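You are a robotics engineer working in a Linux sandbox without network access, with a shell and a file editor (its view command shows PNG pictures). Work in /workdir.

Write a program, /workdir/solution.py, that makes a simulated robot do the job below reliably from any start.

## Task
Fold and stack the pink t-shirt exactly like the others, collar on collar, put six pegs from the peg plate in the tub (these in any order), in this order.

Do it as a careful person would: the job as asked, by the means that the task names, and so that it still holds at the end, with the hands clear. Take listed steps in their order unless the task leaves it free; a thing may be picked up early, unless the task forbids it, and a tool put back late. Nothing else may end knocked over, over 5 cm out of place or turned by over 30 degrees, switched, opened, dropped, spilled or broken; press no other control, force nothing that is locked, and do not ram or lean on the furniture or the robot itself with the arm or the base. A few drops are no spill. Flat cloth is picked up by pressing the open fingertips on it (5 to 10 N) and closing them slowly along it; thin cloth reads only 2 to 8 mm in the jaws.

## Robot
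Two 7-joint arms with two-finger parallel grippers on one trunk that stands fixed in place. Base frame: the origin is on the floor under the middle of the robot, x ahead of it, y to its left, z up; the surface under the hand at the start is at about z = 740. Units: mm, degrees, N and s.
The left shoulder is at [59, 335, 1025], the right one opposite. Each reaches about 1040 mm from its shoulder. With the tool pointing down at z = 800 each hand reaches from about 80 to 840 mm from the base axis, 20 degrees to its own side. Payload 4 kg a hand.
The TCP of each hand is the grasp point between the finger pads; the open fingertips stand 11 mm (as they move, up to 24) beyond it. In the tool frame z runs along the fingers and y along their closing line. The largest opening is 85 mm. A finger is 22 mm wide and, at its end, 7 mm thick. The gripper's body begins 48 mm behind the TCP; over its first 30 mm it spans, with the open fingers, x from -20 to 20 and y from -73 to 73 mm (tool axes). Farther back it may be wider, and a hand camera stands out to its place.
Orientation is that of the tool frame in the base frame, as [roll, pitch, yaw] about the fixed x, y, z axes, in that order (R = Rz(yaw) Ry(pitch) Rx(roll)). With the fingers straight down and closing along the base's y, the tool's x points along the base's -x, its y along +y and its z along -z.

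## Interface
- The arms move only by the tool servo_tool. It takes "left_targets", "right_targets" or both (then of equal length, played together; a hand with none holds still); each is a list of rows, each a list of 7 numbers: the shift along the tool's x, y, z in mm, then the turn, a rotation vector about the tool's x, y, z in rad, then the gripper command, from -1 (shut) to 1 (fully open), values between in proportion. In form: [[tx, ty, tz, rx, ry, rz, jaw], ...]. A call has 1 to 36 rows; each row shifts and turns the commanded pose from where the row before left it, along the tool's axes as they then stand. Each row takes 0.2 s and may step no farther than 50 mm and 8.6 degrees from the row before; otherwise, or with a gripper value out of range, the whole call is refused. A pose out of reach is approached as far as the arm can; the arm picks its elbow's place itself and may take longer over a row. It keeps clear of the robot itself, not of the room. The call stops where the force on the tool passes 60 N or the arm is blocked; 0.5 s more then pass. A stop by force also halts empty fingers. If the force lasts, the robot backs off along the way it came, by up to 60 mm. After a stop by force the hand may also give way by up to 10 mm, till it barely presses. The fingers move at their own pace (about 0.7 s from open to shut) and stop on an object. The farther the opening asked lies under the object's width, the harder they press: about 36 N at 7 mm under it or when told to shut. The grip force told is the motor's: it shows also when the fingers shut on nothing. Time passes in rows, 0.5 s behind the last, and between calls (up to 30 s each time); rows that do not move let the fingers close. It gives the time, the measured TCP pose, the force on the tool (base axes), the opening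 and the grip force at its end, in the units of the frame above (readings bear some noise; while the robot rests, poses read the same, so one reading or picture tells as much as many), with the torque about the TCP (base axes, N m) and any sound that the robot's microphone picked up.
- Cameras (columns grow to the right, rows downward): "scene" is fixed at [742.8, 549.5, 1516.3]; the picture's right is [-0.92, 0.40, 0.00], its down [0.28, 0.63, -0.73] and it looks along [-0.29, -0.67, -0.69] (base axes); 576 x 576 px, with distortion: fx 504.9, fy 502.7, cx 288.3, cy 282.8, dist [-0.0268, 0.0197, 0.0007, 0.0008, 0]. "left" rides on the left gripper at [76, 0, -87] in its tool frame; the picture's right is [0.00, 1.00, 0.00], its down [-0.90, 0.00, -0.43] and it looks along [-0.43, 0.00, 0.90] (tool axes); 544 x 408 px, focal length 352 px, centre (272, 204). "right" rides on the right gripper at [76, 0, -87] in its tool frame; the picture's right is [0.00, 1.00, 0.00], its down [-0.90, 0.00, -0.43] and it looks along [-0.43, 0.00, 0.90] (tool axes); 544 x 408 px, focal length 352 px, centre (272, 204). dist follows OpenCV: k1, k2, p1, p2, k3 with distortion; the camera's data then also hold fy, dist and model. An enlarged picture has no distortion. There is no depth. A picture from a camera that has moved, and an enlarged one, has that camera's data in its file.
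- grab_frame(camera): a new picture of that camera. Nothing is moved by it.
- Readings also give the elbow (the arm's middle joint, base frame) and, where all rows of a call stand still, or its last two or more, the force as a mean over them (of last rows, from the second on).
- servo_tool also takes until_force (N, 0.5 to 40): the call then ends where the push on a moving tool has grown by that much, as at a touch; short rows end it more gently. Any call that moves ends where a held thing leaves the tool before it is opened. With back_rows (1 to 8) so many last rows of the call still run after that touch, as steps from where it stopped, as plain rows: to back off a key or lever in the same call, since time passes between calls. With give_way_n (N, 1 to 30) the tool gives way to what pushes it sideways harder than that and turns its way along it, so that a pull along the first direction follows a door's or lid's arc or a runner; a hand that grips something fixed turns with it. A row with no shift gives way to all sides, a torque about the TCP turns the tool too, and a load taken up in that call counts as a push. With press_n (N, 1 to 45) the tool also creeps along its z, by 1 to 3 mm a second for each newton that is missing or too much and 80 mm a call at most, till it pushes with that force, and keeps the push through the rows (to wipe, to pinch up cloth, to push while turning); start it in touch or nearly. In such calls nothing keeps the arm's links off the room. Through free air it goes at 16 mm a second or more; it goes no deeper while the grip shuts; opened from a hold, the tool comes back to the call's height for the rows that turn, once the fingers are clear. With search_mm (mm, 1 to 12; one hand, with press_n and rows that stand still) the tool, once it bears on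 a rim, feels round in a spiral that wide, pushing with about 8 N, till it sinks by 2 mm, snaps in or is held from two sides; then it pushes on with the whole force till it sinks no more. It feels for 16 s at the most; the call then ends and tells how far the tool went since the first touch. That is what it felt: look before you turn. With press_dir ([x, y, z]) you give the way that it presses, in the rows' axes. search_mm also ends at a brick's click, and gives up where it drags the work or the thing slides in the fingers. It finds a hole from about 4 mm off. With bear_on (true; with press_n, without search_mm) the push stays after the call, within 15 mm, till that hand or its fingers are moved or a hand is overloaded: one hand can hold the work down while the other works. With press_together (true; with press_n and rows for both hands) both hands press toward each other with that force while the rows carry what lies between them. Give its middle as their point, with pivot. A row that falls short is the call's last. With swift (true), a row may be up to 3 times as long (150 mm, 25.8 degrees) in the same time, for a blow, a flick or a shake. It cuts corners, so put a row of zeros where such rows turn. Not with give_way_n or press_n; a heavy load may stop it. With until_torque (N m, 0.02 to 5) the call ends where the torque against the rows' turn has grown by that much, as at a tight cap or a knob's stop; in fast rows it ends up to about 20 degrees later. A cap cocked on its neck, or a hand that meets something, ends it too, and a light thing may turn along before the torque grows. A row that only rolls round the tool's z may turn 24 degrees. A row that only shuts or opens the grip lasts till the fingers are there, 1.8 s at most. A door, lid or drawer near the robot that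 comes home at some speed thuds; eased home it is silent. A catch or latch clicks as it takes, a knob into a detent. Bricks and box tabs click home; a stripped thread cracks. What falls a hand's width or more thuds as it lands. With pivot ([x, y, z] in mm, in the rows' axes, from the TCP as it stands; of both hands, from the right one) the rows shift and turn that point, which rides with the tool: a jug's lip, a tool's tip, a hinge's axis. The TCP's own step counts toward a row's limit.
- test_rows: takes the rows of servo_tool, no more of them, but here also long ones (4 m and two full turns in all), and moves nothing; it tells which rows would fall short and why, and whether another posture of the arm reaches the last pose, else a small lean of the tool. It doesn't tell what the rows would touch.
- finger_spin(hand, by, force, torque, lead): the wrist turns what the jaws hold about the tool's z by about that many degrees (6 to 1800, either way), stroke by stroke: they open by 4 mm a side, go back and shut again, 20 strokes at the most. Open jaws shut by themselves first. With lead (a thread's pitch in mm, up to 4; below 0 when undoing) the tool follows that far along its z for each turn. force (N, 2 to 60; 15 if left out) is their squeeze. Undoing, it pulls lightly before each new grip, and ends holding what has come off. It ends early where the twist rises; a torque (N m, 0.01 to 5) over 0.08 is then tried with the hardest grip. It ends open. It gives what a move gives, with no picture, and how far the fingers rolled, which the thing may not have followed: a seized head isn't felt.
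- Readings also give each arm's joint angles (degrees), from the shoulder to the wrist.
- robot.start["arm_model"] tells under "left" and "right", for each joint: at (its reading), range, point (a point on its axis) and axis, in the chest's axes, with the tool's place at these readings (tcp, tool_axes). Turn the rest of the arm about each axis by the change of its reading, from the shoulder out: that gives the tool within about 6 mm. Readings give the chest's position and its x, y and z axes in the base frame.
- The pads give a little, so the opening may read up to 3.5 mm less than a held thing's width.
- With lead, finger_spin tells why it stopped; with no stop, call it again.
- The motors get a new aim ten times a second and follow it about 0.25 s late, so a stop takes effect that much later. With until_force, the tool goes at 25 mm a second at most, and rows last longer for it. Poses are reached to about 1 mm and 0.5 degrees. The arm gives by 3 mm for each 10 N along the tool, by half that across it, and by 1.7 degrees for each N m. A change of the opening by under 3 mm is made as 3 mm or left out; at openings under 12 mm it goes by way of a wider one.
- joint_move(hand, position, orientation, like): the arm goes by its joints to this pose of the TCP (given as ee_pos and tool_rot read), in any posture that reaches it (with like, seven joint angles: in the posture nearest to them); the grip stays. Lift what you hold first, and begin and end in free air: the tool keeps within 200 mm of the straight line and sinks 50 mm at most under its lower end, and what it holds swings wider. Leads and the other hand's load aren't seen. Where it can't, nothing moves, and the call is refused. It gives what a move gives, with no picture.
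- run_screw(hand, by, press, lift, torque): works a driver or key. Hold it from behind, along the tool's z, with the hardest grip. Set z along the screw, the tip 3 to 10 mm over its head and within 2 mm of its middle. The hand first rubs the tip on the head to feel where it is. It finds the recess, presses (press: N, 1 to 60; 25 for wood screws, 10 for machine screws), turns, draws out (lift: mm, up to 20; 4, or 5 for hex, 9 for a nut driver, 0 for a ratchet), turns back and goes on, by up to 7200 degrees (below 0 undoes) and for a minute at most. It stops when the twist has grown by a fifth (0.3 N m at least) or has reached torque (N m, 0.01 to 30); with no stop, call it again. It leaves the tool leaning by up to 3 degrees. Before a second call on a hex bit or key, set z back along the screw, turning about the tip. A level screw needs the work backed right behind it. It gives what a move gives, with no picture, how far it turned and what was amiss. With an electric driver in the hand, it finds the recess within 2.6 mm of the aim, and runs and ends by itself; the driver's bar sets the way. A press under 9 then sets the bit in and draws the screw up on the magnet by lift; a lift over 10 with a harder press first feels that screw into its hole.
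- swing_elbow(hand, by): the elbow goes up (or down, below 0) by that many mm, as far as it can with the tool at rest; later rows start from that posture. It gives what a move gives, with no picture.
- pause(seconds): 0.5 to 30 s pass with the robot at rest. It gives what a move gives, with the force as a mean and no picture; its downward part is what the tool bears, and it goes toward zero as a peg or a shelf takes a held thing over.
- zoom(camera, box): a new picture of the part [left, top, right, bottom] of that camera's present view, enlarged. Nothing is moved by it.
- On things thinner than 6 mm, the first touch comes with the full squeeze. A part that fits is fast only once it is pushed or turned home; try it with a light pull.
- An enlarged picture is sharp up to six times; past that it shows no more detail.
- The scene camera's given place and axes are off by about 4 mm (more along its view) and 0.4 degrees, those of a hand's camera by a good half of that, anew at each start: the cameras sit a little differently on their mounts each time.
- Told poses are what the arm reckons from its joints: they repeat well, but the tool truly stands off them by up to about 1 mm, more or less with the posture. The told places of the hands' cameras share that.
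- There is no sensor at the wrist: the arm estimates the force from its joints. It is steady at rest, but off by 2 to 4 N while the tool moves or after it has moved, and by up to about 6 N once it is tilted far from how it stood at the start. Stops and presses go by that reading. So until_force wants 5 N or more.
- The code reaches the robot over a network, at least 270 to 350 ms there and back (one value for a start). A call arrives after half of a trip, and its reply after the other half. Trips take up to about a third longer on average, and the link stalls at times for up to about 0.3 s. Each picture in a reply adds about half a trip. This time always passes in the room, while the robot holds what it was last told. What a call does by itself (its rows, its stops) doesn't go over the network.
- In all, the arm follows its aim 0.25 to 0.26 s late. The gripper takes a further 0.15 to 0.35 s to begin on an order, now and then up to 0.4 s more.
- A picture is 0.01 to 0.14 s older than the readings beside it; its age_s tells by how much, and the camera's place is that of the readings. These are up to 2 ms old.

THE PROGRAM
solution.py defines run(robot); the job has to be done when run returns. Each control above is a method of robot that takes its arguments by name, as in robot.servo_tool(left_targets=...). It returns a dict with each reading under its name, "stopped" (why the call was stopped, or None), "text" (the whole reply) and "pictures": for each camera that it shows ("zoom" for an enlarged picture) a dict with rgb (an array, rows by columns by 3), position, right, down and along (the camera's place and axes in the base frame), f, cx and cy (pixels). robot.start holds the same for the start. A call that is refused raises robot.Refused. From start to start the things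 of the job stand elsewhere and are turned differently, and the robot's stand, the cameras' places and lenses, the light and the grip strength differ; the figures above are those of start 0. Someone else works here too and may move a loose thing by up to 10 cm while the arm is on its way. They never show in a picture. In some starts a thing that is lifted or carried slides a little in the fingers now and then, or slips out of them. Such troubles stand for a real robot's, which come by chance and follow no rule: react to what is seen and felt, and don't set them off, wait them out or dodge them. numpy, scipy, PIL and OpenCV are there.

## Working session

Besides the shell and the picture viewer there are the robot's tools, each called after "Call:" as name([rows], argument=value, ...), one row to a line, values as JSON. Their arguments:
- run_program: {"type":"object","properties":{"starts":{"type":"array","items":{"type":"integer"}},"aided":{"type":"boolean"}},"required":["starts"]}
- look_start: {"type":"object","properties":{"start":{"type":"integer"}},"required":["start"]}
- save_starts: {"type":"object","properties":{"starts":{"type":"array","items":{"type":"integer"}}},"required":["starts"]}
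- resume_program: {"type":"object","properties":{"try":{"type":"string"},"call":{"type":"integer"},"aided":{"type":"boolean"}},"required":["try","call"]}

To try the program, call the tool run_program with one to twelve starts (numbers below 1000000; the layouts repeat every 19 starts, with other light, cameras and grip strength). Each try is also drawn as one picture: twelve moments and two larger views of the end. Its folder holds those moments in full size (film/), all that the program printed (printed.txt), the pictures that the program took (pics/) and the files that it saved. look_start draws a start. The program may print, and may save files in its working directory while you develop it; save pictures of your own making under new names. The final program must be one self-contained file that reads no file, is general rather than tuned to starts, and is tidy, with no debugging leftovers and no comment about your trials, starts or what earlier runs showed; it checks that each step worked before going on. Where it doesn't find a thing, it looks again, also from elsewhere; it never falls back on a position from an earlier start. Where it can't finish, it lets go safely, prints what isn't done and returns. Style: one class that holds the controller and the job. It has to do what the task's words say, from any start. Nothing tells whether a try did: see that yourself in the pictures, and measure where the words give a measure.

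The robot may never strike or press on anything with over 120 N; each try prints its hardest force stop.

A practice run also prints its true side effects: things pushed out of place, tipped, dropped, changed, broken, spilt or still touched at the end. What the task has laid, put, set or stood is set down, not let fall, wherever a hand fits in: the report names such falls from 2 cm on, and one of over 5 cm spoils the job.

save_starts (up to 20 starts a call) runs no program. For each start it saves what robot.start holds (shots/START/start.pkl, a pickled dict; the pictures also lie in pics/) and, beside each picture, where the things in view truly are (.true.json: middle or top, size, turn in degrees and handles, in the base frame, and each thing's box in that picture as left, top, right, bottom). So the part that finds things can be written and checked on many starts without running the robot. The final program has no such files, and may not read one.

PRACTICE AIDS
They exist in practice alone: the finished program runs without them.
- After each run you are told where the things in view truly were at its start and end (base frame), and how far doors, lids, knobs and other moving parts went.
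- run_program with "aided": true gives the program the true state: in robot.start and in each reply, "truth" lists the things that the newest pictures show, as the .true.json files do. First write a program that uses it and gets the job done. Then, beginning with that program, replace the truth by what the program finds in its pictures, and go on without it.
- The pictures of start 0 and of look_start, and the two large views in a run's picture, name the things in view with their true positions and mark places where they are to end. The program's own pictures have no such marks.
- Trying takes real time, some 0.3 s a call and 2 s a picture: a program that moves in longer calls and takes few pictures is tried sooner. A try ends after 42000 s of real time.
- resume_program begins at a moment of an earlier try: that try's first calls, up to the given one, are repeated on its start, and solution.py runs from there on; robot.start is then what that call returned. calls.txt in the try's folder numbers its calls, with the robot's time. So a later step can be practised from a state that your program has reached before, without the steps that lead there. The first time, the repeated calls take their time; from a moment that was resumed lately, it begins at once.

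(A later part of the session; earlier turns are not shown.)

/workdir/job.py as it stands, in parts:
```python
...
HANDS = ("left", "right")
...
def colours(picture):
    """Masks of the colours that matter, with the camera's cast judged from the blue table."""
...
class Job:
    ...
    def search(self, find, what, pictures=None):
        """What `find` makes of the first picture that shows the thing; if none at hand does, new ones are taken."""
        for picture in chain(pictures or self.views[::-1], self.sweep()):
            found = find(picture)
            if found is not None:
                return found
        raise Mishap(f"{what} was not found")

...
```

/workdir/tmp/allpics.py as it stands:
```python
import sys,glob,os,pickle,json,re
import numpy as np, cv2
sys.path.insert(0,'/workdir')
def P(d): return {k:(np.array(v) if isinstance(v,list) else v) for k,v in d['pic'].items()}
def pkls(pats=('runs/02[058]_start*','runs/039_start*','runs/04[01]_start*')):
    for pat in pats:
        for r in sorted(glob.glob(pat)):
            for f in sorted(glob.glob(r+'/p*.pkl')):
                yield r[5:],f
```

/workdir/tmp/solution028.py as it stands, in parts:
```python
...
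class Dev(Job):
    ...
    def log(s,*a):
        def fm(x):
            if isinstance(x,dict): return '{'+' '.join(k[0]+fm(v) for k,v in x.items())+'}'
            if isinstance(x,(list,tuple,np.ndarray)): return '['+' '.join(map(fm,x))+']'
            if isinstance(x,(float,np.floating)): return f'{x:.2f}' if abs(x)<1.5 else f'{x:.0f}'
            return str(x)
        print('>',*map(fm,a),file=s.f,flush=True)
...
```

```bash
cd /workdir && cat > tmp/expo.py <<'EOF'
import sys; sys.path.insert(0,'/workdir/tmp')
from allpics import *
from job import *
def stat(d):
    o=[]
    for h in HANDS:
        rgb=cv2.imread(f'{d}/pics/000_{h}.png')[...,::-1]; m=colours({'rgb':rgb})['table']; l=np.log(rgb+4.)
        t=np.median(l[m],0) if m.sum()>2000 else np.full(3,np.nan)
        noise=np.median(np.abs(cv2.Laplacian(rgb[...,1].astype(np.float32),-1))[m]) if m.sum()>2000 else np.nan
        o+= [rgb.mean(),t[0]-t[2],t[0]+t[2]-2*t[1],noise]
    return o
if __name__=='__main__':
    ds=[d for p in sys.argv[1:] for d in sorted(glob.glob(p))]
    R=sorted([(stat(d),d) for d in ds],key=lambda x:-x[0][4])
    for o,d in R:
        n=int(re.search(r'(\d+)$',d)[1]); print(d,n%19,'L mean %.0f warm %.2f purple %.2f noise %.0f | R mean %.0f warm %.2f purple %.2f noise %.0f'%tuple(o))
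EOF
python3 tmp/expo.py 'runs/041_start*' 'shots/10??'
```

```text
runs/041_start429 11 L mean 114 warm -0.35 purple -0.08 noise 2 | R mean 168 warm -0.37 purple -0.08 noise 2
runs/041_start401 2 L mean 139 warm -0.34 purple 0.03 noise 2 | R mean 156 warm -0.26 purple 0.02 noise 2
shots/1009 2 L mean 133 warm -0.48 purple -0.04 noise 2 | R mean 153 warm -0.47 purple -0.04 noise 5
runs/041_start448 11 L mean 140 warm -0.28 purple -0.01 noise 2 | R mean 144 warm -0.34 purple -0.07 noise 2
shots/1011 4 L mean 137 warm -0.42 purple 0.00 noise 2 | R mean 133 warm -0.52 purple -0.07 noise 2
shots/1015 8 L mean 136 warm -0.51 purple -0.04 noise 2 | R mean 133 warm -0.58 purple -0.10 noise 4
shots/1013 6 L mean 121 warm -0.52 purple -0.05 noise 2 | R mean 130 warm -0.49 purple -0.05 noise 3
shots/1002 14 L mean 118 warm -0.43 purple -0.05 noise 3 | R mean 125 warm -0.41 purple -0.04 noise 4
runs/041_start412 13 L mean 116 warm -0.52 purple -0.08 noise 4 | R mean 124 warm -0.54 purple -0.09 noise 2
runs/041_start406 7 L mean 130 warm -0.43 purple -0.05 noise 4 | R mean 123 warm -0.55 purple -0.09 noise 4
runs/041_start407 8 L mean 138 warm -0.32 purple -0.00 noise 4 | R mean 120 warm -0.40 purple -0.02 noise 2
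shots/1016 9 L mean 110 warm -0.45 purple -0.03 noise 5 | R mean 119 warm -0.45 purple -0.11 noise 2
shots/1007 0 L mean 133 warm -0.39 purple -0.03 noise 4 | R mean 119 warm -0.35 purple -0.01 noise 2
shots/1017 10 L mean 118 warm -0.38 purple -0.04 noise 4 | R mean 118 warm -0.54 purple -0.06 noise 4
runs/041_start414 15 L mean 95 warm -0.46 purple -0.05 noise 4 | R mean 117 warm -0.46 purple -0.04 noise 5
shots/1012 5 L mean 116 warm -0.32 purple -0.07 noise 2 | R mean 117 warm -0.37 purple -0.08 noise 2
shots/1004 16 L mean 117 warm -0.37 purple -0.04 noise 5 | R mean 115 warm -0.38 purple -0.06 noise 2
shots/1003 15 L mean 123 warm -0.39 purple -0.04 noise 3 | R mean 115 warm -0.39 purple -0.01 noise 3
shots/1018 11 L mean 118 warm -0.43 purple 0.01 noise 4 | R mean 113 warm -0.38 purple -0.01 noise 2
shots/1014 7 L mean 117 warm -0.48 purple -0.09 noise 2 | R mean 113 warm -0.55 purple -0.07 noise 2
runs/041_start402 3 L mean 132 warm -0.45 purple -0.06 noise 2 | R mean 112 warm -0.46 purple -0.06 noise 2
shots/1001 13 L mean 143 warm -0.41 purple -0.09 noise 2 | R mean 109 warm -0.45 purple -0.07 noise 3
runs/041_start411 12 L mean 122 warm -0.34 purple -0.04 noise 3 | R mean 108 warm -0.40 purple -0.08 noise 3
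runs/041_start409 10 L mean 120 warm -0.47 purple -0.04 noise 5 | R mean 108 warm -0.54 purple -0.06 noise 5
shots/1005 17 L mean 109 warm -0.46 purple -0.07 noise 2 | R mean 106 warm -0.46 purple -0.06 noise 4
shots/1019 12 L mean 134 warm -0.33 purple -0.04 noise 5 | R mean 105 warm -0.48 purple -0.07 noise 2
shots/1010 3 L mean 118 warm -0.44 purple -0.08 noise 2 | R mean 99 warm -0.51 purple -0.07 noise 2
runs/041_start413 14 L mean 128 warm -0.38 purple -0.07 noise 4 | R mean 97 warm -0.52 purple -0.08 noise 5
shots/1006 18 L mean 108 warm -0.31 purple -0.05 noise 4 | R mean 95 warm -0.37 purple -0.06 noise 2
runs/041_start408 9 L mean 121 warm -0.40 purple -0.09 noise 3 | R mean 94 warm -0.43 purple -0.07 noise 4
shots/1008 1 L mean 123 warm -0.46 purple -0.06 noise 3 | R mean 93 warm -0.54 purple -0.07 noise 2
shots/1000 12 L mean 119 warm -0.43 purple -0.05 noise 2 | R mean 92 warm -0.56 purple -0.07 noise 3
```

Call:
save_starts(starts=[1020,1021,1022,1023,1024,1025,1026,1027,1028,1029,1030,1031,1032,1033,1034,1035,1036,1037,1038,1039])

```text
shots/1020: start.pkl, pics/000_scene.true.json, pics/000_right.true.json, pics/000_left.true.json
shots/1021: start.pkl, pics/000_scene.true.json, pics/000_right.true.json, pics/000_left.true.json
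shots/1022: start.pkl, pics/000_scene.true.json, pics/000_right.true.json, pics/000_left.true.json
shots/1023: start.pkl, pics/000_scene.true.json, pics/000_right.true.json, pics/000_left.true.json
shots/1024: start.pkl, pics/000_scene.true.json, pics/000_right.true.json, pics/000_left.true.json
shots/1025: start.pkl, pics/000_scene.true.json, pics/000_right.true.json, pics/000_left.true.json
shots/1026: start.pkl, pics/000_scene.true.json, pics/000_right.true.json, pics/000_left.true.json
shots/1027: start.pkl, pics/000_scene.true.json, pics/000_right.true.json, pics/000_left.true.json
shots/1028: start.pkl, pics/000_scene.true.json, pics/000_right.true.json, pics/000_left.true.json
shots/1029: start.pkl, pics/000_scene.true.json, pics/000_right.true.json, pics/000_left.true.json
shots/1030: start.pkl, pics/000_scene.true.json, pics/000_right.true.json, pics/000_left.true.json
shots/1031: start.pkl, pics/000_scene.true.json, pics/000_right.true.json, pics/000_left.true.json
shots/1032: start.pkl, pics/000_scene.true.json, pics/000_right.true.json, pics/000_left.true.json
shots/1033: start.pkl, pics/000_scene.true.json, pics/000_right.true.json, pics/000_left.true.json
shots/1034: start.pkl, pics/000_scene.true.json, pics/000_right.true.json, pics/000_left.true.json
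shots/1035: start.pkl, pics/000_scene.true.json, pics/000_right.true.json, pics/000_left.true.json
shots/1036: start.pkl, pics/000_scene.true.json, pics/000_right.true.json, pics/000_left.true.json
shots/1037: start.pkl, pics/000_scene.true.json, pics/000_right.true.json, pics/000_left.true.json
shots/1038: start.pkl, pics/000_scene.true.json, pics/000_right.true.json, pics/000_left.true.json
shots/1039: start.pkl, pics/000_scene.true.json, pics/000_right.true.json, pics/000_left.true.json
```

Call:
save_starts(starts=[1040,1041,1042,1043,1044,1045,1046,1047,1048,1049,1050,1051,1052,1053,1054,1055,1056,1057,1058,1059])

```text
shots/1040: start.pkl, pics/000_scene.true.json, pics/000_right.true.json, pics/000_left.true.json
shots/1041: start.pkl, pics/000_scene.true.json, pics/000_right.true.json, pics/000_left.true.json
shots/1042: start.pkl, pics/000_scene.true.json, pics/000_right.true.json, pics/000_left.true.json
shots/1043: start.pkl, pics/000_scene.true.json, pics/000_right.true.json, pics/000_left.true.json
shots/1044: start.pkl, pics/000_scene.true.json, pics/000_right.true.json, pics/000_left.true.json
shots/1045: start.pkl, pics/000_scene.true.json, pics/000_right.true.json, pics/000_left.true.json
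shots/1046: start.pkl, pics/000_scene.true.json, pics/000_right.true.json, pics/000_left.true.json
shots/1047: start.pkl, pics/000_scene.true.json, pics/000_right.true.json, pics/000_left.true.json
shots/1048: start.pkl, pics/000_scene.true.json, pics/000_right.true.json, pics/000_left.true.json
shots/1049: start.pkl, pics/000_scene.true.json, pics/000_right.true.json, pics/000_left.true.json
shots/1050: start.pkl, pics/000_scene.true.json, pics/000_right.true.json, pics/000_left.true.json
shots/1051: start.pkl, pics/000_scene.true.json, pics/000_right.true.json, pics/000_left.true.json
shots/1052: start.pkl, pics/000_scene.true.json, pics/000_right.true.json, pics/000_left.true.json
shots/1053: start.pkl, pics/000_scene.true.json, pics/000_right.true.json, pics/000_left.true.json
shots/1054: start.pkl, pics/000_scene.true.json, pics/000_right.true.json, pics/000_left.true.json
shots/1055: start.pkl, pics/000_scene.true.json, pics/000_right.true.json, pics/000_left.true.json
shots/1056: start.pkl, pics/000_scene.true.json, pics/000_right.true.json, pics/000_left.true.json
shots/1057: start.pkl, pics/000_scene.true.json, pics/000_right.true.json, pics/000_left.true.json
shots/1058: start.pkl, pics/000_scene.true.json, pics/000_right.true.json, pics/000_left.true.json
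shots/1059: start.pkl, pics/000_scene.true.json, pics/000_right.true.json, pics/000_left.true.json
```

Call:
save_starts(starts=[1060,1061,1062,1063,1064,1065,1066,1067,1068,1069,1070,1071,1072,1073,1074,1075,1076,1077,1078,1079])

```text
shots/1060: start.pkl, pics/000_scene.true.json, pics/000_right.true.json, pics/000_left.true.json
shots/1061: start.pkl, pics/000_scene.true.json, pics/000_right.true.json, pics/000_left.true.json
shots/1062: start.pkl, pics/000_scene.true.json, pics/000_right.true.json, pics/000_left.true.json
shots/1063: start.pkl, pics/000_scene.true.json, pics/000_right.true.json, pics/000_left.true.json
shots/1064: start.pkl, pics/000_scene.true.json, pics/000_right.true.json, pics/000_left.true.json
shots/1065: start.pkl, pics/000_scene.true.json, pics/000_right.true.json, pics/000_left.true.json
shots/1066: start.pkl, pics/000_scene.true.json, pics/000_right.true.json, pics/000_left.true.json
shots/1067: start.pkl, pics/000_scene.true.json, pics/000_right.true.json, pics/000_left.true.json
shots/1068: start.pkl, pics/000_scene.true.json, pics/000_right.true.json, pics/000_left.true.json
shots/1069: start.pkl, pics/000_scene.true.json, pics/000_right.true.json, pics/000_left.true.json
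shots/1070: start.pkl, pics/000_scene.true.json, pics/000_right.true.json, pics/000_left.true.json
shots/1071: start.pkl, pics/000_scene.true.json, pics/000_right.true.json, pics/000_left.true.json
shots/1072: start.pkl, pics/000_scene.true.json, pics/000_right.true.json, pics/000_left.true.json
shots/1073: start.pkl, pics/000_scene.true.json, pics/000_right.true.json, pics/000_left.true.json
shots/1074: start.pkl, pics/000_scene.true.json, pics/000_right.true.json, pics/000_left.true.json
shots/1075: start.pkl, pics/000_scene.true.json, pics/000_right.true.json, pics/000_left.true.json
shots/1076: start.pkl, pics/000_scene.true.json, pics/000_right.true.json, pics/000_left.true.json
shots/1077: start.pkl, pics/000_scene.true.json, pics/000_right.true.json, pics/000_left.true.json
shots/1078: start.pkl, pics/000_scene.true.json, pics/000_right.true.json, pics/000_left.true.json
shots/1079: start.pkl, pics/000_scene.true.json, pics/000_right.true.json, pics/000_left.true.json
```

Call:
save_starts(starts=[1080,1081,1082,1083,1084,1085,1086,1087,1088,1089,1090,1091,1092,1093,1094,1095,1096,1097,1098,1099])

```text
shots/1080: start.pkl, pics/000_scene.true.json, pics/000_right.true.json, pics/000_left.true.json
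shots/1081: start.pkl, pics/000_scene.true.json, pics/000_right.true.json, pics/000_left.true.json
shots/1082: start.pkl, pics/000_scene.true.json, pics/000_right.true.json, pics/000_left.true.json
shots/1083: start.pkl, pics/000_scene.true.json, pics/000_right.true.json, pics/000_left.true.json
shots/1084: start.pkl, pics/000_scene.true.json, pics/000_right.true.json, pics/000_left.true.json
shots/1085: start.pkl, pics/000_scene.true.json, pics/000_right.true.json, pics/000_left.true.json
shots/1086: start.pkl, pics/000_scene.true.json, pics/000_right.true.json, pics/000_left.true.json
shots/1087: start.pkl, pics/000_scene.true.json, pics/000_right.true.json, pics/000_left.true.json
shots/1088: start.pkl, pics/000_scene.true.json, pics/000_right.true.json, pics/000_left.true.json
shots/1089: start.pkl, pics/000_scene.true.json, pics/000_right.true.json, pics/000_left.true.json
shots/1090: start.pkl, pics/000_scene.true.json, pics/000_right.true.json, pics/000_left.true.json
shots/1091: start.pkl, pics/000_scene.true.json, pics/000_right.true.json, pics/000_left.true.json
shots/1092: start.pkl, pics/000_scene.true.json, pics/000_right.true.json, pics/000_left.true.json
shots/1093: start.pkl, pics/000_scene.true.json, pics/000_right.true.json, pics/000_left.true.json
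shots/1094: start.pkl, pics/000_scene.true.json, pics/000_right.true.json, pics/000_left.true.json
shots/1095: start.pkl, pics/000_scene.true.json, pics/000_right.true.json, pics/000_left.true.json
shots/1096: start.pkl, pics/000_scene.true.json, pics/000_right.true.json, pics/000_left.true.json
shots/1097: start.pkl, pics/000_scene.true.json, pics/000_right.true.json, pics/000_left.true.json
shots/1098: start.pkl, pics/000_scene.true.json, pics/000_right.true.json, pics/000_left.true.json
shots/1099: start.pkl, pics/000_scene.true.json, pics/000_right.true.json, pics/000_left.true.json
```

```bash
cd /workdir && python3 tmp/expo.py 'shots/10??' > tmp/expo.txt; echo R bright/dark; head -6 tmp/expo.txt; tail -4 tmp/expo.txt; echo L bright/dark; sort -k5 -n -r tmp/expo.txt | head -4;  sort -k5 -n tmp/expo.txt | head -3; echo R warm; sort -k17 -g tmp/expo.txt | (head -3); sort -k17 -g -r tmp/expo.txt | head -3; echo R purple; sort -k19 -g tmp/expo.txt | head -3;  sort -k19 -g -r tmp/expo.txt | head -3; echo L warm;  sort -k7 -g tmp/expo.txt | head -2; sort -k7 -g -r tmp/expo.txt | head -2
```

```text
R bright/dark
shots/1009 2 L mean 133 warm -0.48 purple -0.04 noise 2 | R mean 153 warm -0.47 purple -0.04 noise 5
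shots/1048 3 L mean 123 warm -0.36 purple 0.01 noise 2 | R mean 146 warm -0.47 purple -0.04 noise 3
shots/1041 15 L mean 116 warm -0.32 purple -0.01 noise 3 | R mean 145 warm -0.38 purple -0.02 noise 2
shots/1083 0 L mean 139 warm -0.37 purple -0.05 noise 3 | R mean 142 warm -0.37 purple -0.06 noise 4
shots/1065 1 L mean 142 warm -0.33 purple -0.02 noise 2 | R mean 142 warm -0.40 purple -0.05 noise 4
shots/1021 14 L mean 122 warm -0.37 purple -0.07 noise 3 | R mean 140 warm -0.32 purple -0.08 noise 5
shots/1006 18 L mean 108 warm -0.31 purple -0.05 noise 4 | R mean 95 warm -0.37 purple -0.06 noise 2
shots/1035 9 L mean 105 warm -0.47 purple -0.07 noise 4 | R mean 94 warm -0.51 purple -0.08 noise 2
shots/1008 1 L mean 123 warm -0.46 purple -0.06 noise 3 | R mean 93 warm -0.54 purple -0.07 noise 2
shots/1000 12 L mean 119 warm -0.43 purple -0.05 noise 2 | R mean 92 warm -0.56 purple -0.07 noise 3
L bright/dark
shots/1054 9 L mean 155 warm -0.41 purple -0.03 noise 3 | R mean 134 warm -0.43 purple -0.04 noise 2
shots/1064 0 L mean 147 warm -0.36 purple -0.07 noise 5 | R mean 139 warm -0.40 purple -0.07 noise 2
shots/1001 13 L mean 143 warm -0.41 purple -0.09 noise 2 | R mean 109 warm -0.45 purple -0.07 noise 3
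shots/1065 1 L mean 142 warm -0.33 purple -0.02 noise 2 | R mean 142 warm -0.40 purple -0.05 noise 4
shots/1030 4 L mean 100 warm -0.49 purple -0.03 noise 2 | R mean 103 warm -0.51 purple -0.03 noise 5
shots/1085 2 L mean 100 warm -0.49 purple 0.01 noise 2 | R mean 108 warm -0.57 purple 0.02 noise 2
shots/1092 9 L mean 101 warm -0.40 purple 0.01 noise 2 | R mean 107 warm -0.50 purple -0.01 noise 3
R warm
shots/1022 15 L mean 140 warm -0.41 purple -0.06 noise 4 | R mean 139 warm nan purple nan noise nan
shots/1015 8 L mean 136 warm -0.51 purple -0.04 noise 2 | R mean 133 warm -0.58 purple -0.10 noise 4
shots/1051 6 L mean 103 warm -0.38 purple -0.00 noise 3 | R mean 102 warm -0.58 purple -0.05 noise 2
shots/1038 12 L mean 124 warm -0.29 purple -0.07 noise 3 | R mean 117 warm -0.31 purple -0.06 noise 2
shots/1026 0 L mean 119 warm -0.29 purple -0.06 noise 3 | R mean 112 warm -0.31 purple -0.07 noise 3
shots/1066 2 L mean 124 warm -0.36 purple -0.07 noise 4 | R mean 127 warm -0.32 purple -0.04 noise 2
R purple
shots/1022 15 L mean 140 warm -0.41 purple -0.06 noise 4 | R mean 139 warm nan purple nan noise nan
shots/1016 9 L mean 110 warm -0.45 purple -0.03 noise 5 | R mean 119 warm -0.45 purple -0.11 noise 2
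shots/1027 1 L mean 112 warm -0.43 purple -0.06 noise 2 | R mean 129 warm -0.48 purple -0.11 noise 2
shots/1059 14 L mean 112 warm -0.48 purple 0.01 noise 3 | R mean 110 warm -0.38 purple 0.03 noise 2
shots/1088 5 L mean 113 warm -0.46 purple -0.02 noise 2 | R mean 124 warm -0.45 purple 0.02 noise 3
shots/1085 2 L mean 100 warm -0.49 purple 0.01 noise 2 | R mean 108 warm -0.57 purple 0.02 noise 2
L warm
shots/1071 7 L mean 108 warm -0.61 purple -0.07 noise 5 | R mean 111 warm -0.46 purple -0.00 noise 4
shots/1096 13 L mean 121 warm -0.53 purple -0.02 noise 2 | R mean 125 warm -0.47 purple -0.03 noise 3
shots/1038 12 L mean 124 warm -0.29 purple -0.07 noise 3 | R mean 117 warm -0.31 purple -0.06 noise 2
shots/1026 0 L mean 119 warm -0.29 purple -0.06 noise 3 | R mean 112 warm -0.31 purple -0.07 noise 3
```

Call:
run_program(starts=[429,401,406,1054,1009,1041,1000,1051,1071,1026,1015,1018])

```text
start 429: the program ran to its end; ended at 608 s after 255 calls; force stops 0; side effects: none; picture: runs/047_start429/film.png
truly, at the start (base frame, mm): pink t-shirt middle [843.0, -286.0, 772.0], its own corners (two of the hem, then the upper outer ends) [[919.0, -264.0, 741.0], [851.0, -288.0, 741.0], [772.0, -202.0, 741.0], [915.0, -349.0, 741.0]], the middle of its top edge [757.0, -284.0, 745.0], 20% lying open; peg middle [405.0, -319.0, 752.0], turned 13.0 degrees; peg middle [391.0, -244.0, 752.0], turned 10.0 degrees; peg middle [362.0, -133.0, 752.0], turned -170.0 degrees; peg middle [376.0, -208.0, 752.0], turned -166.0 degrees; peg middle [390.0, -283.0, 752.0], turned -173.0 degrees; peg middle [377.0, -169.0, 752.0], turned 8.0 degrees; top frame middle [400.0, 70.0, 745.0], turned -90.0 degrees; grooved post middle [600.0, 65.0, 829.0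], turned -90.0 degrees; corner knob middle [520.0, 60.0, 752.0], turned -90.0 degrees; grooved post middle [600.0, 115.0, 829.0], turned -90.0 degrees; peg plate middle [384.0, -226.0, 745.0], turned 10.0 degrees; corner knob middle [520.0, 115.0, 752.0], turned -90.0 degrees; grooved post middle [600.0, 165.0, 829.0], turned -90.0 degrees; corner knob middle [520.0, 170.0, 752.0], turned -90.0 degrees; tub middle [636.0, -279.0, 778.0], turned -5.0 degrees
truly, at the end (base frame, mm): peg middle [637.0, -289.0, 784.0], turned -27.0 degrees; peg middle [647.0, -267.0, 784.0], turned 149.0 degrees; grooved post middle [600.0, 165.0, 829.0], turned -90.0 degrees; peg plate middle [384.0, -226.0, 745.0], turned 10.0 degrees; grooved post middle [600.0, 115.0, 829.0], turned -90.0 degrees; corner knob middle [520.0, 170.0, 752.0], turned -90.0 degrees

start 401: the program ran to its end; ended at 510 s after 204 calls; force stops 0; side effects: none; picture: runs/047_start401/film.png
truly, at the start (base frame, mm): pink t-shirt middle [784.0, 12.0, 772.0], its own corners (two of the hem, then the upper outer ends) [[863.0, 19.0, 741.0], [791.0, 9.0, 741.0], [732.0, 109.0, 741.0], [842.0, -63.0, 741.0]], the middle of its top edge [700.0, 32.0, 745.0], 21% lying open; peg middle [317.0, -100.0, 752.0], turned -17.0 degrees; tub top [597.0, 16.0, 744.0], turned 7.0 degrees; peg middle [348.0, 10.0, 752.0], turned 164.0 degrees; peg middle [374.0, 81.0, 752.0], turned 160.0 degrees; peg middle [323.0, -62.0, 752.0], turned 157.0 degrees; peg middle [343.0, -29.0, 752.0], turned -20.0 degrees; peg middle [368.0, 43.0, 752.0], turned -22.0 degrees; grooved post middle [550.0, 315.0, 829.0], turned -90.0 degrees; grooved post middle [550.0, 365.0, 829.0], turned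 -90.0 degrees; grooved post middle [550.0, 415.0, 829.0], turned -90.0 degrees; corner knob middle [470.0, 310.0, 752.0], turned -90.0 degrees; corner knob middle [470.0, 365.0, 752.0], turned -90.0 degrees; top frame middle [350.0, 320.0, 745.0], turned -90.0 degrees; corner knob middle [470.0, 420.0, 752.0], turned -90.0 degrees; tub middle [597.0, 16.0, 778.0], turned 7.0 degrees
truly, at the end (base frame, mm): pink t-shirt middle [416.0, -630.0, 803.0], its own corners (two of the hem, then the upper outer ends) [[485.0, -613.0, 787.0], [429.0, -719.0, 788.0], [475.0, -609.0, 813.0], [456.0, -656.0, 787.0]], the middle of its top edge [541.0, -676.0, 787.0], 30% lying open; peg middle [588.0, 12.0, 752.0], turned -65.0 degrees; peg middle [611.0, 26.0, 753.0], turned 117.0 degrees; peg middle [597.0, 4.0, 768.0], turned -1.0 degrees; peg middle [592.0, 21.0, 769.0], turned 179.0 degrees; peg middle [582.0, 9.0, 784.0], turned -62.0 degrees; peg middle [605.0, 21.0, 785.0], turned 114.0 degrees; peg plate middle [346.0, -10.0, 745.0], turned -20.0 degrees; folded yellow t-shirt middle [444.0, -642.0, 754.0], turned -115.0 degrees; clothes tray middle [441.0, -645.0, 746.0], turned -114.0 degrees

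start 406: the program ran to its end; ended at 518 s after 205 calls; force stops 0; side effects: none; picture: runs/047_start406/film.png
truly, at the start (base frame, mm): pink t-shirt middle [768.0, 307.0, 772.0], its own corners (two of the hem, then the upper outer ends) [[847.0, 314.0, 741.0], [775.0, 303.0, 741.0], [715.0, 403.0, 741.0], [826.0, 232.0, 741.0]], the middle of its top edge [684.0, 326.0, 745.0], 21% lying open; peg middle [321.0, 401.0, 752.0], turned -174.0 degrees; peg middle [349.0, 213.0, 752.0], turned 9.0 degrees; peg middle [333.0, 364.0, 752.0], turned 4.0 degrees; peg middle [341.0, 289.0, 752.0], turned 6.0 degrees; peg middle [329.0, 325.0, 752.0], turned -170.0 degrees; peg middle [337.0, 250.0, 752.0], turned -177.0 degrees; top frame middle [350.0, 620.0, 745.0], turned -90.0 degrees; grooved post middle [550.0, 615.0, 829.0], turned -90.0 degrees; corner knob middle [470.0, 610.0, 752.0], turned -90.0 degrees; grooved post middle [550.0, 665.0, 829.0], turned -90.0 degrees; corner knob middle [470.0, 665.0, 752.0], turned -90.0 degrees; grooved post middle [550.0, 715.0, 829.0], turned -90.0 degrees; peg plate middle [335.0, 307.0, 745.0], turned 6.0 degrees; corner knob middle [470.0, 720.0, 752.0], turned -90.0 degrees; tub middle [601.0, 249.0, 778.0], turned -1.0 degrees
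truly, at the end (base frame, mm): pink t-shirt middle [382.0, -380.0, 804.0], its own corners (two of the hem, then the upper outer ends) [[445.0, -376.0, 794.0], [421.0, -400.0, 805.0], [462.0, -341.0, 811.0], [402.0, -441.0, 805.0]], the middle of its top edge [501.0, -412.0, 787.0], 25% lying open; peg middle [612.0, 232.0, 768.0], turned 31.0 degrees; peg middle [605.0, 252.0, 769.0], turned -153.0 degrees; peg middle [598.0, 231.0, 785.0], turned -38.0 degrees; peg middle [613.0, 255.0, 786.0], turned 134.0 degrees; folded blue t-shirt middle [403.0, -390.0, 775.0], turned -101.0 degrees; peg plate middle [336.0, 300.0, 745.0], turned 6.0 degrees; folded yellow t-shirt middle [412.0, -392.0, 754.0], turned -104.0 degrees; clothes tray middle [409.0, -387.0, 746.0], turned -102.0 degrees

start 1054: the program ran to its end; ended at 560 s after 212 calls; force stops 0; side effects: none; picture: runs/047_start1054/film.png
truly, at the start (base frame, mm): pink t-shirt middle [794.0, 75.0, 772.0], its own corners (two of the hem, then the upper outer ends) [[873.0, 68.0, 741.0], [800.0, 71.0, 741.0], [759.0, 180.0, 741.0], [837.0, -9.0, 741.0]], the middle of its top edge [714.0, 110.0, 745.0], 21% lying open; peg middle [371.0, 106.0, 752.0], turned -12.0 degrees; tub top [591.0, 47.0, 744.0], turned 4.0 degrees; peg middle [345.0, -6.0, 752.0], turned 169.0 degrees; peg middle [347.0, -45.0, 752.0], turned -9.0 degrees; peg middle [359.0, 30.0, 752.0], turned -5.0 degrees; peg middle [369.0, 144.0, 752.0], turned 174.0 degrees; peg middle [357.0, 69.0, 752.0], turned 171.0 degrees; grooved post middle [550.0, 415.0, 829.0], turned -90.0 degrees; tub middle [591.0, 47.0, 778.0], turned 4.0 degrees; grooved post middle [550.0, 465.0, 829.0], turned -90.0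 degrees; corner knob middle [470.0, 410.0, 752.0], turned -90.0 degrees; leaflet middle [819.0, -290.0, 873.0], turned -90.0 degrees; grooved post middle [550.0, 515.0, 829.0], turned -90.0 degrees; peg plate middle [358.0, 50.0, 745.0], turned 171.0 degrees; corner knob middle [470.0, 465.0, 752.0], turned -90.0 degrees
truly, at the end (base frame, mm): pink t-shirt middle [362.0, -646.0, 801.0], its own corners (two of the hem, then the upper outer ends) [[425.0, -601.0, 787.0], [392.0, -709.0, 794.0], [415.0, -600.0, 809.0], [407.0, -703.0, 791.0]], the middle of its top edge [497.0, -624.0, 783.0], 29% lying open; peg middle [588.0, 44.0, 752.0], turned -59.0 degrees; tub top [592.0, 49.0, 744.0], turned 4.0 degrees; peg middle [610.0, 59.0, 753.0], turned 123.0 degrees; peg middle [597.0, 36.0, 768.0], turned 5.0 degrees; peg middle [592.0, 54.0, 769.0], turned -175.0 degrees; peg middle [581.0, 40.0, 785.0], turned -60.0 degrees; peg middle [604.0, 54.0, 786.0], turned 117.0 degrees; peg plate middle [358.0, 50.0, 745.0], turned 171.0 degrees; folded blue t-shirt middle [377.0, -654.0, 775.0], turned -89.0 degrees; folded yellow t-shirt middle [387.0, -650.0, 754.0], turned -92.0 degrees

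start 1009: the program ran to its end; ended at 502 s after 206 calls; force stops 0; side effects: none; picture: runs/047_start1009/film.png
truly, at the start (base frame, mm): pink t-shirt middle [784.0, 12.0, 772.0], its own corners (two of the hem, then the upper outer ends) [[863.0, 19.0, 741.0], [791.0, 9.0, 741.0], [732.0, 109.0, 741.0], [842.0, -63.0, 741.0]], the middle of its top edge [700.0, 32.0, 745.0], 21% lying open; peg middle [317.0, -100.0, 752.0], turned -17.0 degrees; tub top [597.0, 16.0, 744.0], turned 7.0 degrees; peg middle [348.0, 10.0, 752.0], turned 164.0 degrees; peg middle [374.0, 81.0, 752.0], turned 160.0 degrees; peg middle [323.0, -62.0, 752.0], turned 157.0 degrees; peg middle [343.0, -29.0, 752.0], turned -20.0 degrees; peg middle [368.0, 43.0, 752.0], turned -22.0 degrees; grooved post middle [550.0, 315.0, 829.0], turned -90.0 degrees; grooved post middle [550.0, 365.0, 829.0], turned -90.0 degrees; corner knob middle [470.0, 310.0, 752.0], turned -90.0 degrees; grooved post middle [550.0, 415.0, 829.0], turned -90.0 degrees; corner knob middle [470.0, 365.0, 752.0], turned -90.0 degrees; tub middle [597.0, 16.0, 778.0], turned 7.0 degrees; top frame middle [350.0, 320.0, 745.0], turned -90.0 degrees; corner knob middle [470.0, 420.0, 752.0], turned -90.0 degrees
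truly, at the end (base frame, mm): pink t-shirt middle [420.0, -644.0, 803.0], its own corners (two of the hem, then the upper outer ends) [[470.0, -630.0, 790.0], [439.0, -683.0, 793.0], [479.0, -633.0, 815.0], [459.0, -672.0, 786.0]], the middle of its top edge [534.0, -711.0, 780.0], 27% lying open; peg middle [593.0, 8.0, 752.0], turned -66.0 degrees; tub top [601.0, 15.0, 744.0], turned 9.0 degrees; peg middle [605.0, 5.0, 768.0], turned 6.0 degrees; peg middle [600.0, 27.0, 768.0], turned -175.0 degrees; peg middle [594.0, 11.0, 784.0], turned -63.0 degrees; peg middle [614.0, 22.0, 784.0], turned 113.0 degrees; folded blue t-shirt middle [430.0, -646.0, 775.0], turned -113.0 degrees; peg plate middle [343.0, -16.0, 745.0], turned -20.0 degrees; folded yellow t-shirt middle [439.0, -641.0, 754.0], turned -116.0 degrees; clothes tray middle [437.0, -644.0, 746.0], turned -114.0 degrees

start 1041: the program ran to its end; ended at 486 s after 189 calls; force stops 0; side effects: none; picture: runs/047_start1041/film.png
truly, at the start (base frame, mm): pink t-shirt middle [903.0, 108.0, 772.0], its own corners (two of the hem, then the upper outer ends) [[982.0, 100.0, 741.0], [909.0, 104.0, 741.0], [870.0, 214.0, 741.0], [944.0, 23.0, 741.0]], the middle of its top edge [823.0, 144.0, 745.0], 21% lying open; peg middle [420.0, 172.0, 752.0], turned 41.0 degrees; tub top [690.0, 128.0, 744.0], turned -9.0 degrees; peg middle [524.0, 62.0, 752.0], turned 46.0 degrees; peg middle [472.0, 117.0, 752.0], turned 43.0 degrees; peg middle [388.0, 195.0, 752.0], turned -137.0 degrees; peg middle [492.0, 84.0, 752.0], turned -140.0 degrees; peg middle [440.0, 139.0, 752.0], turned -133.0 degrees; grooved post middle [650.0, 415.0, 829.0], turned -90.0 degrees;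 top frame middle [450.0, 420.0, 745.0], turned -90.0 degrees; grooved post middle [650.0, 465.0, 829.0], turned -90.0 degrees; corner knob middle [570.0, 410.0, 752.0], turned -90.0 degrees; grooved post middle [650.0, 515.0, 829.0], turned -90.0 degrees; corner knob middle [570.0, 465.0, 752.0], turned -90.0 degrees; peg plate middle [456.0, 128.0, 745.0], turned 43.0 degrees; corner knob middle [570.0, 520.0, 752.0], turned -90.0 degrees
truly, at the end (base frame, mm): pink t-shirt middle [494.0, -590.0, 800.0], its own corners (two of the hem, then the upper outer ends) [[564.0, -517.0, 794.0], [560.0, -628.0, 799.0], [531.0, -545.0, 804.0], [537.0, -630.0, 808.0]], the middle of its top edge [621.0, -588.0, 787.0], 30% lying open; peg middle [687.0, 113.0, 752.0], turned -46.0 degrees; tub top [689.0, 120.0, 744.0], turned -9.0 degrees; peg middle [702.0, 131.0, 753.0], turned 133.0 degrees; peg middle [695.0, 112.0, 768.0], turned 14.0 degrees; peg middle [441.0, 137.0, 752.0], turned -131.0 degrees; peg middle [420.0, 172.0, 752.0], turned 41.0 degrees; peg middle [388.0, 195.0, 752.0], turned -137.0 degrees; peg plate middle [456.0, 128.0, 745.0], turned 43.0 degrees; tub middle [689.0, 120.0, 778.0], turned -9.0 degrees; top frame middle [450.0, 420.0, 745.0], turned -90.0 degrees; corner knob middle [570.0, 410.0, 752.0], turned -90.0 degrees; grooved post middle [650.0, 415.0, 829.0], turned -90.0 degrees; corner knob middle [570.0, 465.0, 752.0], turned -90.0 degrees; grooved post middle [650.0, 465.0, 829.0], turned -90.0 degrees
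Not done: putting the pegs in the tub (the tub was not found)

start 1000: the program ran to its end; ended at 546 s after 208 calls; force stops 0; side effects: none; picture: runs/047_start1000/film.png
truly, at the start (base frame, mm): pink t-shirt middle [801.0, 7.0, 772.0], its own corners (two of the hem, then the upper outer ends) [[880.0, 4.0, 741.0], [807.0, 3.0, 741.0], [762.0, 111.0, 741.0], [848.0, -75.0, 741.0]], the middle of its top edge [720.0, 39.0, 745.0], 21% lying open; peg middle [438.0, -24.0, 752.0], turned -169.0 degrees; tub top [593.0, -9.0, 744.0], turned 0.0 degrees; peg middle [421.0, 89.0, 752.0], turned 10.0 degrees; peg middle [404.0, 125.0, 752.0], turned -164.0 degrees; peg middle [438.0, 15.0, 752.0], turned 17.0 degrees; peg middle [455.0, -59.0, 752.0], turned 13.0 degrees; peg middle [421.0, 51.0, 752.0], turned -167.0 degrees; grooved post middle [550.0, 315.0, 829.0], turned -90.0 degrees; grooved post middle [550.0, 365.0, 829.0], turned -90.0 degrees; tub middle [593.0, -9.0, 778.0], turned 0.0 degrees; corner knob middle [470.0, 310.0, 752.0], turned -90.0 degrees; peg plate middle [430.0, 33.0, 745.0], turned -167.0 degrees; top frame middle [350.0, 320.0, 745.0], turned -90.0 degrees; grooved post middle [550.0, 415.0, 829.0], turned -90.0 degrees; corner knob middle [470.0, 365.0, 752.0], turned -90.0 degrees
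truly, at the end (base frame, mm): pink t-shirt middle [429.0, -652.0, 801.0], its own corners (two of the hem, then the upper outer ends) [[502.0, -648.0, 787.0], [456.0, -734.0, 787.0], [479.0, -647.0, 803.0], [455.0, -684.0, 792.0]], the middle of its top edge [547.0, -710.0, 784.0], 29% lying open; peg middle [600.0, -26.0, 752.0], turned -1.0 degrees; tub top [596.0, -17.0, 744.0], turned -2.0 degrees; peg middle [595.0, 1.0, 753.0], turned -178.0 degrees; peg middle [612.0, -23.0, 768.0], turned 66.0 degrees; peg middle [590.0, -21.0, 769.0], turned -124.0 degrees; peg middle [598.0, -33.0, 784.0], turned -1.0 degrees; peg middle [600.0, -9.0, 785.0], turned 177.0 degrees; grooved post middle [550.0, 415.0, 829.0], turned -90.0 degrees; grooved post middle [550.0, 365.0, 829.0], turned -90.0 degrees; grooved post middle [550.0, 315.0, 829.0], turned -90.0 degrees; peg plate middle [430.0, 33.0, 745.0], turned -167.0 degrees; corner knob middle [470.0, 420.0, 752.0], turned -90.0 degrees; corner knob middle [470.0, 365.0, 752.0], turned -90.0 degrees

start 1051: the program ran to its end; ended at 652 s after 276 calls; force stops 0; side effects: none; picture: runs/047_start1051/film.png
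truly, at the start (base frame, mm): pink t-shirt middle [934.0, -155.0, 772.0], its own corners (two of the hem, then the upper outer ends) [[1012.0, -140.0, 741.0], [941.0, -158.0, 741.0], [872.0, -64.0, 741.0], [999.0, -224.0, 741.0]], the middle of its top edge [848.0, -144.0, 745.0], 21% lying open; peg middle [468.0, -137.0, 752.0], turned -1.0 degrees; peg middle [461.0, -213.0, 752.0], turned -5.0 degrees; peg middle [456.0, -174.0, 752.0], turned 173.0 degrees; peg middle [475.0, -61.0, 752.0], turned -8.0 degrees; peg middle [470.0, -23.0, 752.0], turned 178.0 degrees; peg middle [463.0, -98.0, 752.0], turned 175.0 degrees; grooved post middle [700.0, 165.0, 829.0], turned -90.0 degrees; grooved post middle [700.0, 215.0, 829.0], turned -90.0 degrees; top frame middle [500.0, 170.0, 745.0], turned -90.0 degrees; corner knob middle [620.0, 160.0, 752.0], turned -90.0 degrees; corner knob middle [620.0, 215.0, 752.0], turned -90.0 degrees; grooved post middle [700.0, 265.0, 829.0], turned -90.0 degrees; corner knob middle [620.0, 270.0, 752.0], turned -90.0 degrees; peg plate middle [465.0, -118.0, 745.0], turned 175.0 degrees
truly, at the end (base frame, mm): pink t-shirt middle [579.0, -783.0, 801.0], its own corners (two of the hem, then the upper outer ends) [[667.0, -764.0, 794.0], [597.0, -879.0, 804.0], [625.0, -781.0, 814.0], [605.0, -832.0, 803.0]], the middle of its top edge [707.0, -802.0, 783.0], 29% lying open; peg middle [743.0, -197.0, 769.0], turned -140.0 degrees; peg middle [744.0, -211.0, 785.0], turned -25.0 degrees; peg middle [751.0, -192.0, 786.0], turned 156.0 degrees; peg plate middle [465.0, -118.0, 745.0], turned 175.0 degrees; grooved post middle [700.0, 265.0, 829.0], turned -90.0 degrees

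start 1071: the program ran to its end; ended at 519 s after 208 calls; force stops 0; side effects: none; picture: runs/047_start1071/film.png
truly, at the start (base frame, mm): pink t-shirt middle [768.0, 307.0, 772.0], its own corners (two of the hem, then the upper outer ends) [[847.0, 314.0, 741.0], [775.0, 303.0, 741.0], [715.0, 403.0, 741.0], [826.0, 232.0, 741.0]], the middle of its top edge [684.0, 326.0, 745.0], 21% lying open; peg middle [321.0, 401.0, 752.0], turned -174.0 degrees; tub top [601.0, 249.0, 744.0], turned -1.0 degrees; peg middle [349.0, 213.0, 752.0], turned 9.0 degrees; peg middle [333.0, 364.0, 752.0], turned 4.0 degrees; peg middle [341.0, 289.0, 752.0], turned 6.0 degrees; peg middle [329.0, 325.0, 752.0], turned -170.0 degrees; peg middle [337.0, 250.0, 752.0], turned -177.0 degrees; grooved post middle [550.0, 615.0, 829.0], turned -90.0 degrees; peg plate middle [335.0, 307.0, 745.0], turned 6.0 degrees; grooved post middle [550.0, 665.0, 829.0], turned -90.0 degrees; corner knob middle [470.0, 610.0, 752.0], turned -90.0 degrees; top frame middle [350.0, 620.0, 745.0], turned -90.0 degrees; tub middle [601.0, 249.0, 778.0], turned -1.0 degrees; grooved post middle [550.0, 715.0, 829.0], turned -90.0 degrees; corner knob middle [470.0, 665.0, 752.0], turned -90.0 degrees
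truly, at the end (base frame, mm): pink t-shirt middle [389.0, -392.0, 800.0], its own corners (two of the hem, then the upper outer ends) [[471.0, -356.0, 795.0], [446.0, -445.0, 787.0], [445.0, -363.0, 818.0], [438.0, -425.0, 798.0]], the middle of its top edge [512.0, -415.0, 784.0], 29% lying open; peg middle [596.0, 254.0, 770.0], turned -155.0 degrees; peg middle [593.0, 235.0, 785.0], turned -33.0 degrees; peg middle [607.0, 256.0, 787.0], turned 137.0 degrees; peg plate middle [335.0, 302.0, 745.0], turned 6.0 degrees; folded yellow t-shirt middle [406.0, -396.0, 754.0], turned -104.0 degrees; clothes tray middle [402.0, -390.0, 746.0], turned -102.0 degrees

start 1026: the program ran to its end; ended at 612 s after 243 calls; force stops 0; side effects: none; picture: runs/047_start1026/film.png
truly, at the start (base frame, mm): pink t-shirt middle [868.0, -22.0, 772.0], its own corners (two of the hem, then the upper outer ends) [[947.0, -19.0, 741.0], [875.0, -26.0, 741.0], [820.0, 78.0, 741.0], [922.0, -100.0, 741.0]], the middle of its top edge [784.0, 2.0, 745.0], 20% lying open; peg middle [449.0, 68.0, 752.0], turned -159.0 degrees; tub top [640.0, 22.0, 744.0], turned -6.0 degrees; peg middle [443.0, 107.0, 752.0], turned 18.0 degrees; peg middle [497.0, -35.0, 752.0], turned 21.0 degrees; peg middle [476.0, -3.0, 752.0], turned -161.0 degrees; peg middle [470.0, 36.0, 752.0], turned 25.0 degrees; peg middle [422.0, 140.0, 752.0], turned -156.0 degrees; grooved post middle [600.0, 315.0, 829.0], turned -90.0 degrees; grooved post middle [600.0, 365.0, 829.0], turned -90.0 degrees; grooved post middle [600.0, 415.0, 829.0], turned -90.0 degrees; corner knob middle [520.0, 310.0, 752.0], turned -90.0 degrees; corner knob middle [520.0, 365.0, 752.0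], turned -90.0 degrees; top frame middle [400.0, 320.0, 745.0], turned -90.0 degrees; corner knob middle [520.0, 420.0, 752.0], turned -90.0 degrees; peg plate middle [460.0, 52.0, 745.0], turned -159.0 degrees
truly, at the end (base frame, mm): pink t-shirt middle [468.0, -736.0, 801.0], its own corners (two of the hem, then the upper outer ends) [[512.0, -705.0, 790.0], [560.0, -785.0, 797.0], [502.0, -676.0, 803.0], [531.0, -770.0, 797.0]], the middle of its top edge [579.0, -657.0, 787.0], 31% lying open; peg middle [629.0, 16.0, 752.0], turned -65.0 degrees; tub top [634.0, 20.0, 744.0], turned -9.0 degrees; peg middle [648.0, 31.0, 753.0], turned 128.0 degrees; peg middle [636.0, 4.0, 768.0], turned -1.0 degrees; peg middle [636.0, 21.0, 769.0], turned 179.0 degrees; peg middle [624.0, 10.0, 784.0], turned -64.0 degrees; peg middle [643.0, 26.0, 785.0], turned 112.0 degrees; peg plate middle [460.0, 52.0, 745.0], turned -159.0 degrees

start 1015: the program ran to its end; ended at 507 s after 206 calls; force stops 0; side effects: none; picture: runs/047_start1015/film.png
truly, at the start (base frame, mm): pink t-shirt middle [839.0, 165.0, 772.0], its own corners (two of the hem, then the upper outer ends) [[915.0, 188.0, 741.0], [847.0, 163.0, 741.0], [768.0, 250.0, 741.0], [911.0, 103.0, 741.0]], the middle of its top edge [752.0, 168.0, 745.0], 20% lying open; peg middle [440.0, 227.0, 752.0], turned 164.0 degrees; tub top [643.0, 143.0, 744.0], turned 10.0 degrees; peg middle [414.0, 155.0, 752.0], turned 157.0 degrees; peg middle [409.0, 117.0, 752.0], turned -17.0 degrees; peg middle [460.0, 260.0, 752.0], turned -22.0 degrees; peg middle [465.0, 298.0, 752.0], turned 160.0 degrees; peg middle [434.0, 188.0, 752.0], turned -20.0 degrees; grooved post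 middle [600.0, 465.0, 829.0], turned -90.0 degrees; peg plate middle [437.0, 208.0, 745.0], turned -20.0 degrees; grooved post middle [600.0, 515.0, 829.0], turned -90.0 degrees; corner knob middle [520.0, 460.0, 752.0], turned -90.0 degrees; top frame middle [400.0, 470.0, 745.0], turned -90.0 degrees; corner knob middle [520.0, 515.0, 752.0], turned -90.0 degrees; grooved post middle [600.0, 565.0, 829.0], turned -90.0 degrees; tub middle [643.0, 143.0, 778.0], turned 10.0 degrees
truly, at the end (base frame, mm): pink t-shirt middle [432.0, -547.0, 802.0], its own corners (two of the hem, then the upper outer ends) [[496.0, -516.0, 787.0], [466.0, -576.0, 797.0], [503.0, -521.0, 804.0], [473.0, -573.0, 802.0]], the middle of its top edge [561.0, -519.0, 789.0], 28% lying open; peg middle [638.0, 138.0, 752.0], turned -51.0 degrees; tub top [641.0, 143.0, 744.0], turned 11.0 degrees; peg middle [657.0, 154.0, 753.0], turned 131.0 degrees; peg middle [645.0, 129.0, 768.0], turned 6.0 degrees; peg middle [636.0, 145.0, 769.0], turned -177.0 degrees; peg middle [631.0, 132.0, 784.0], turned -53.0 degrees; peg middle [649.0, 147.0, 785.0], turned 127.0 degrees; peg plate middle [437.0, 208.0, 745.0], turned -20.0 degrees

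start 1018: the program ran to its end; ended at 766 s after 290 calls; force stops 0; side effects: clothes tray was pushed out of place; picture: runs/047_start1018/film.png
truly, at the start (base frame, mm): pink t-shirt middle [843.0, -286.0, 772.0], its own corners (two of the hem, then the upper outer ends) [[919.0, -264.0, 741.0], [851.0, -288.0, 741.0], [772.0, -202.0, 741.0], [915.0, -349.0, 741.0]], the middle of its top edge [757.0, -284.0, 745.0], 20% lying open; peg middle [405.0, -319.0, 752.0], turned 13.0 degrees; tub top [636.0, -279.0, 744.0], turned -5.0 degrees; peg middle [391.0, -244.0, 752.0], turned 10.0 degrees; peg middle [362.0, -133.0, 752.0], turned -170.0 degrees; peg middle [376.0, -208.0, 752.0], turned -166.0 degrees; peg middle [390.0, -283.0, 752.0], turned -173.0 degrees; peg middle [377.0, -169.0, 752.0], turned 8.0 degrees; top frame middle [400.0, 70.0, 745.0], turned -90.0 degrees; grooved post middle [600.0, 65.0, 829.0], turned -90.0 degrees; corner knob middle [520.0, 60.0, 752.0], turned -90.0 degrees; grooved post middle [600.0, 115.0, 829.0], turned -90.0 degrees; corner knob middle [520.0, 115.0, 752.0], turned -90.0 degrees; corner knob middle [520.0, 170.0, 752.0], turned -90.0 degrees; peg plate middle [384.0, -226.0, 745.0], turned 10.0 degrees; tub middle [636.0, -279.0, 778.0], turned -5.0 degrees
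truly, at the end (base frame, mm): pink t-shirt middle [465.0, -849.0, 790.0], its own corners (two of the hem, then the upper outer ends) [[485.0, -897.0, 795.0], [449.0, -785.0, 795.0], [357.0, -997.0, 741.0], [427.0, -880.0, 787.0]], the middle of its top edge [542.0, -932.0, 750.0], 32% lying open; peg middle [405.0, -319.0, 752.0], turned 13.0 degrees; tub top [636.0, -279.0, 744.0], turned -5.0 degrees; peg middle [391.0, -244.0, 752.0], turned 10.0 degrees; peg middle [362.0, -133.0, 752.0], turned -170.0 degrees; peg middle [376.0, -208.0, 752.0], turned -166.0 degrees; peg middle [390.0, -283.0, 752.0], turned -173.0 degrees; peg middle [377.0, -169.0, 752.0], turned 8.0 degrees; grooved post middle [600.0, 165.0, 829.0], turned -90.0 degrees
Not done: folding and stacking the pink shirt, putting the pegs in the tub (the tray would not move)
```

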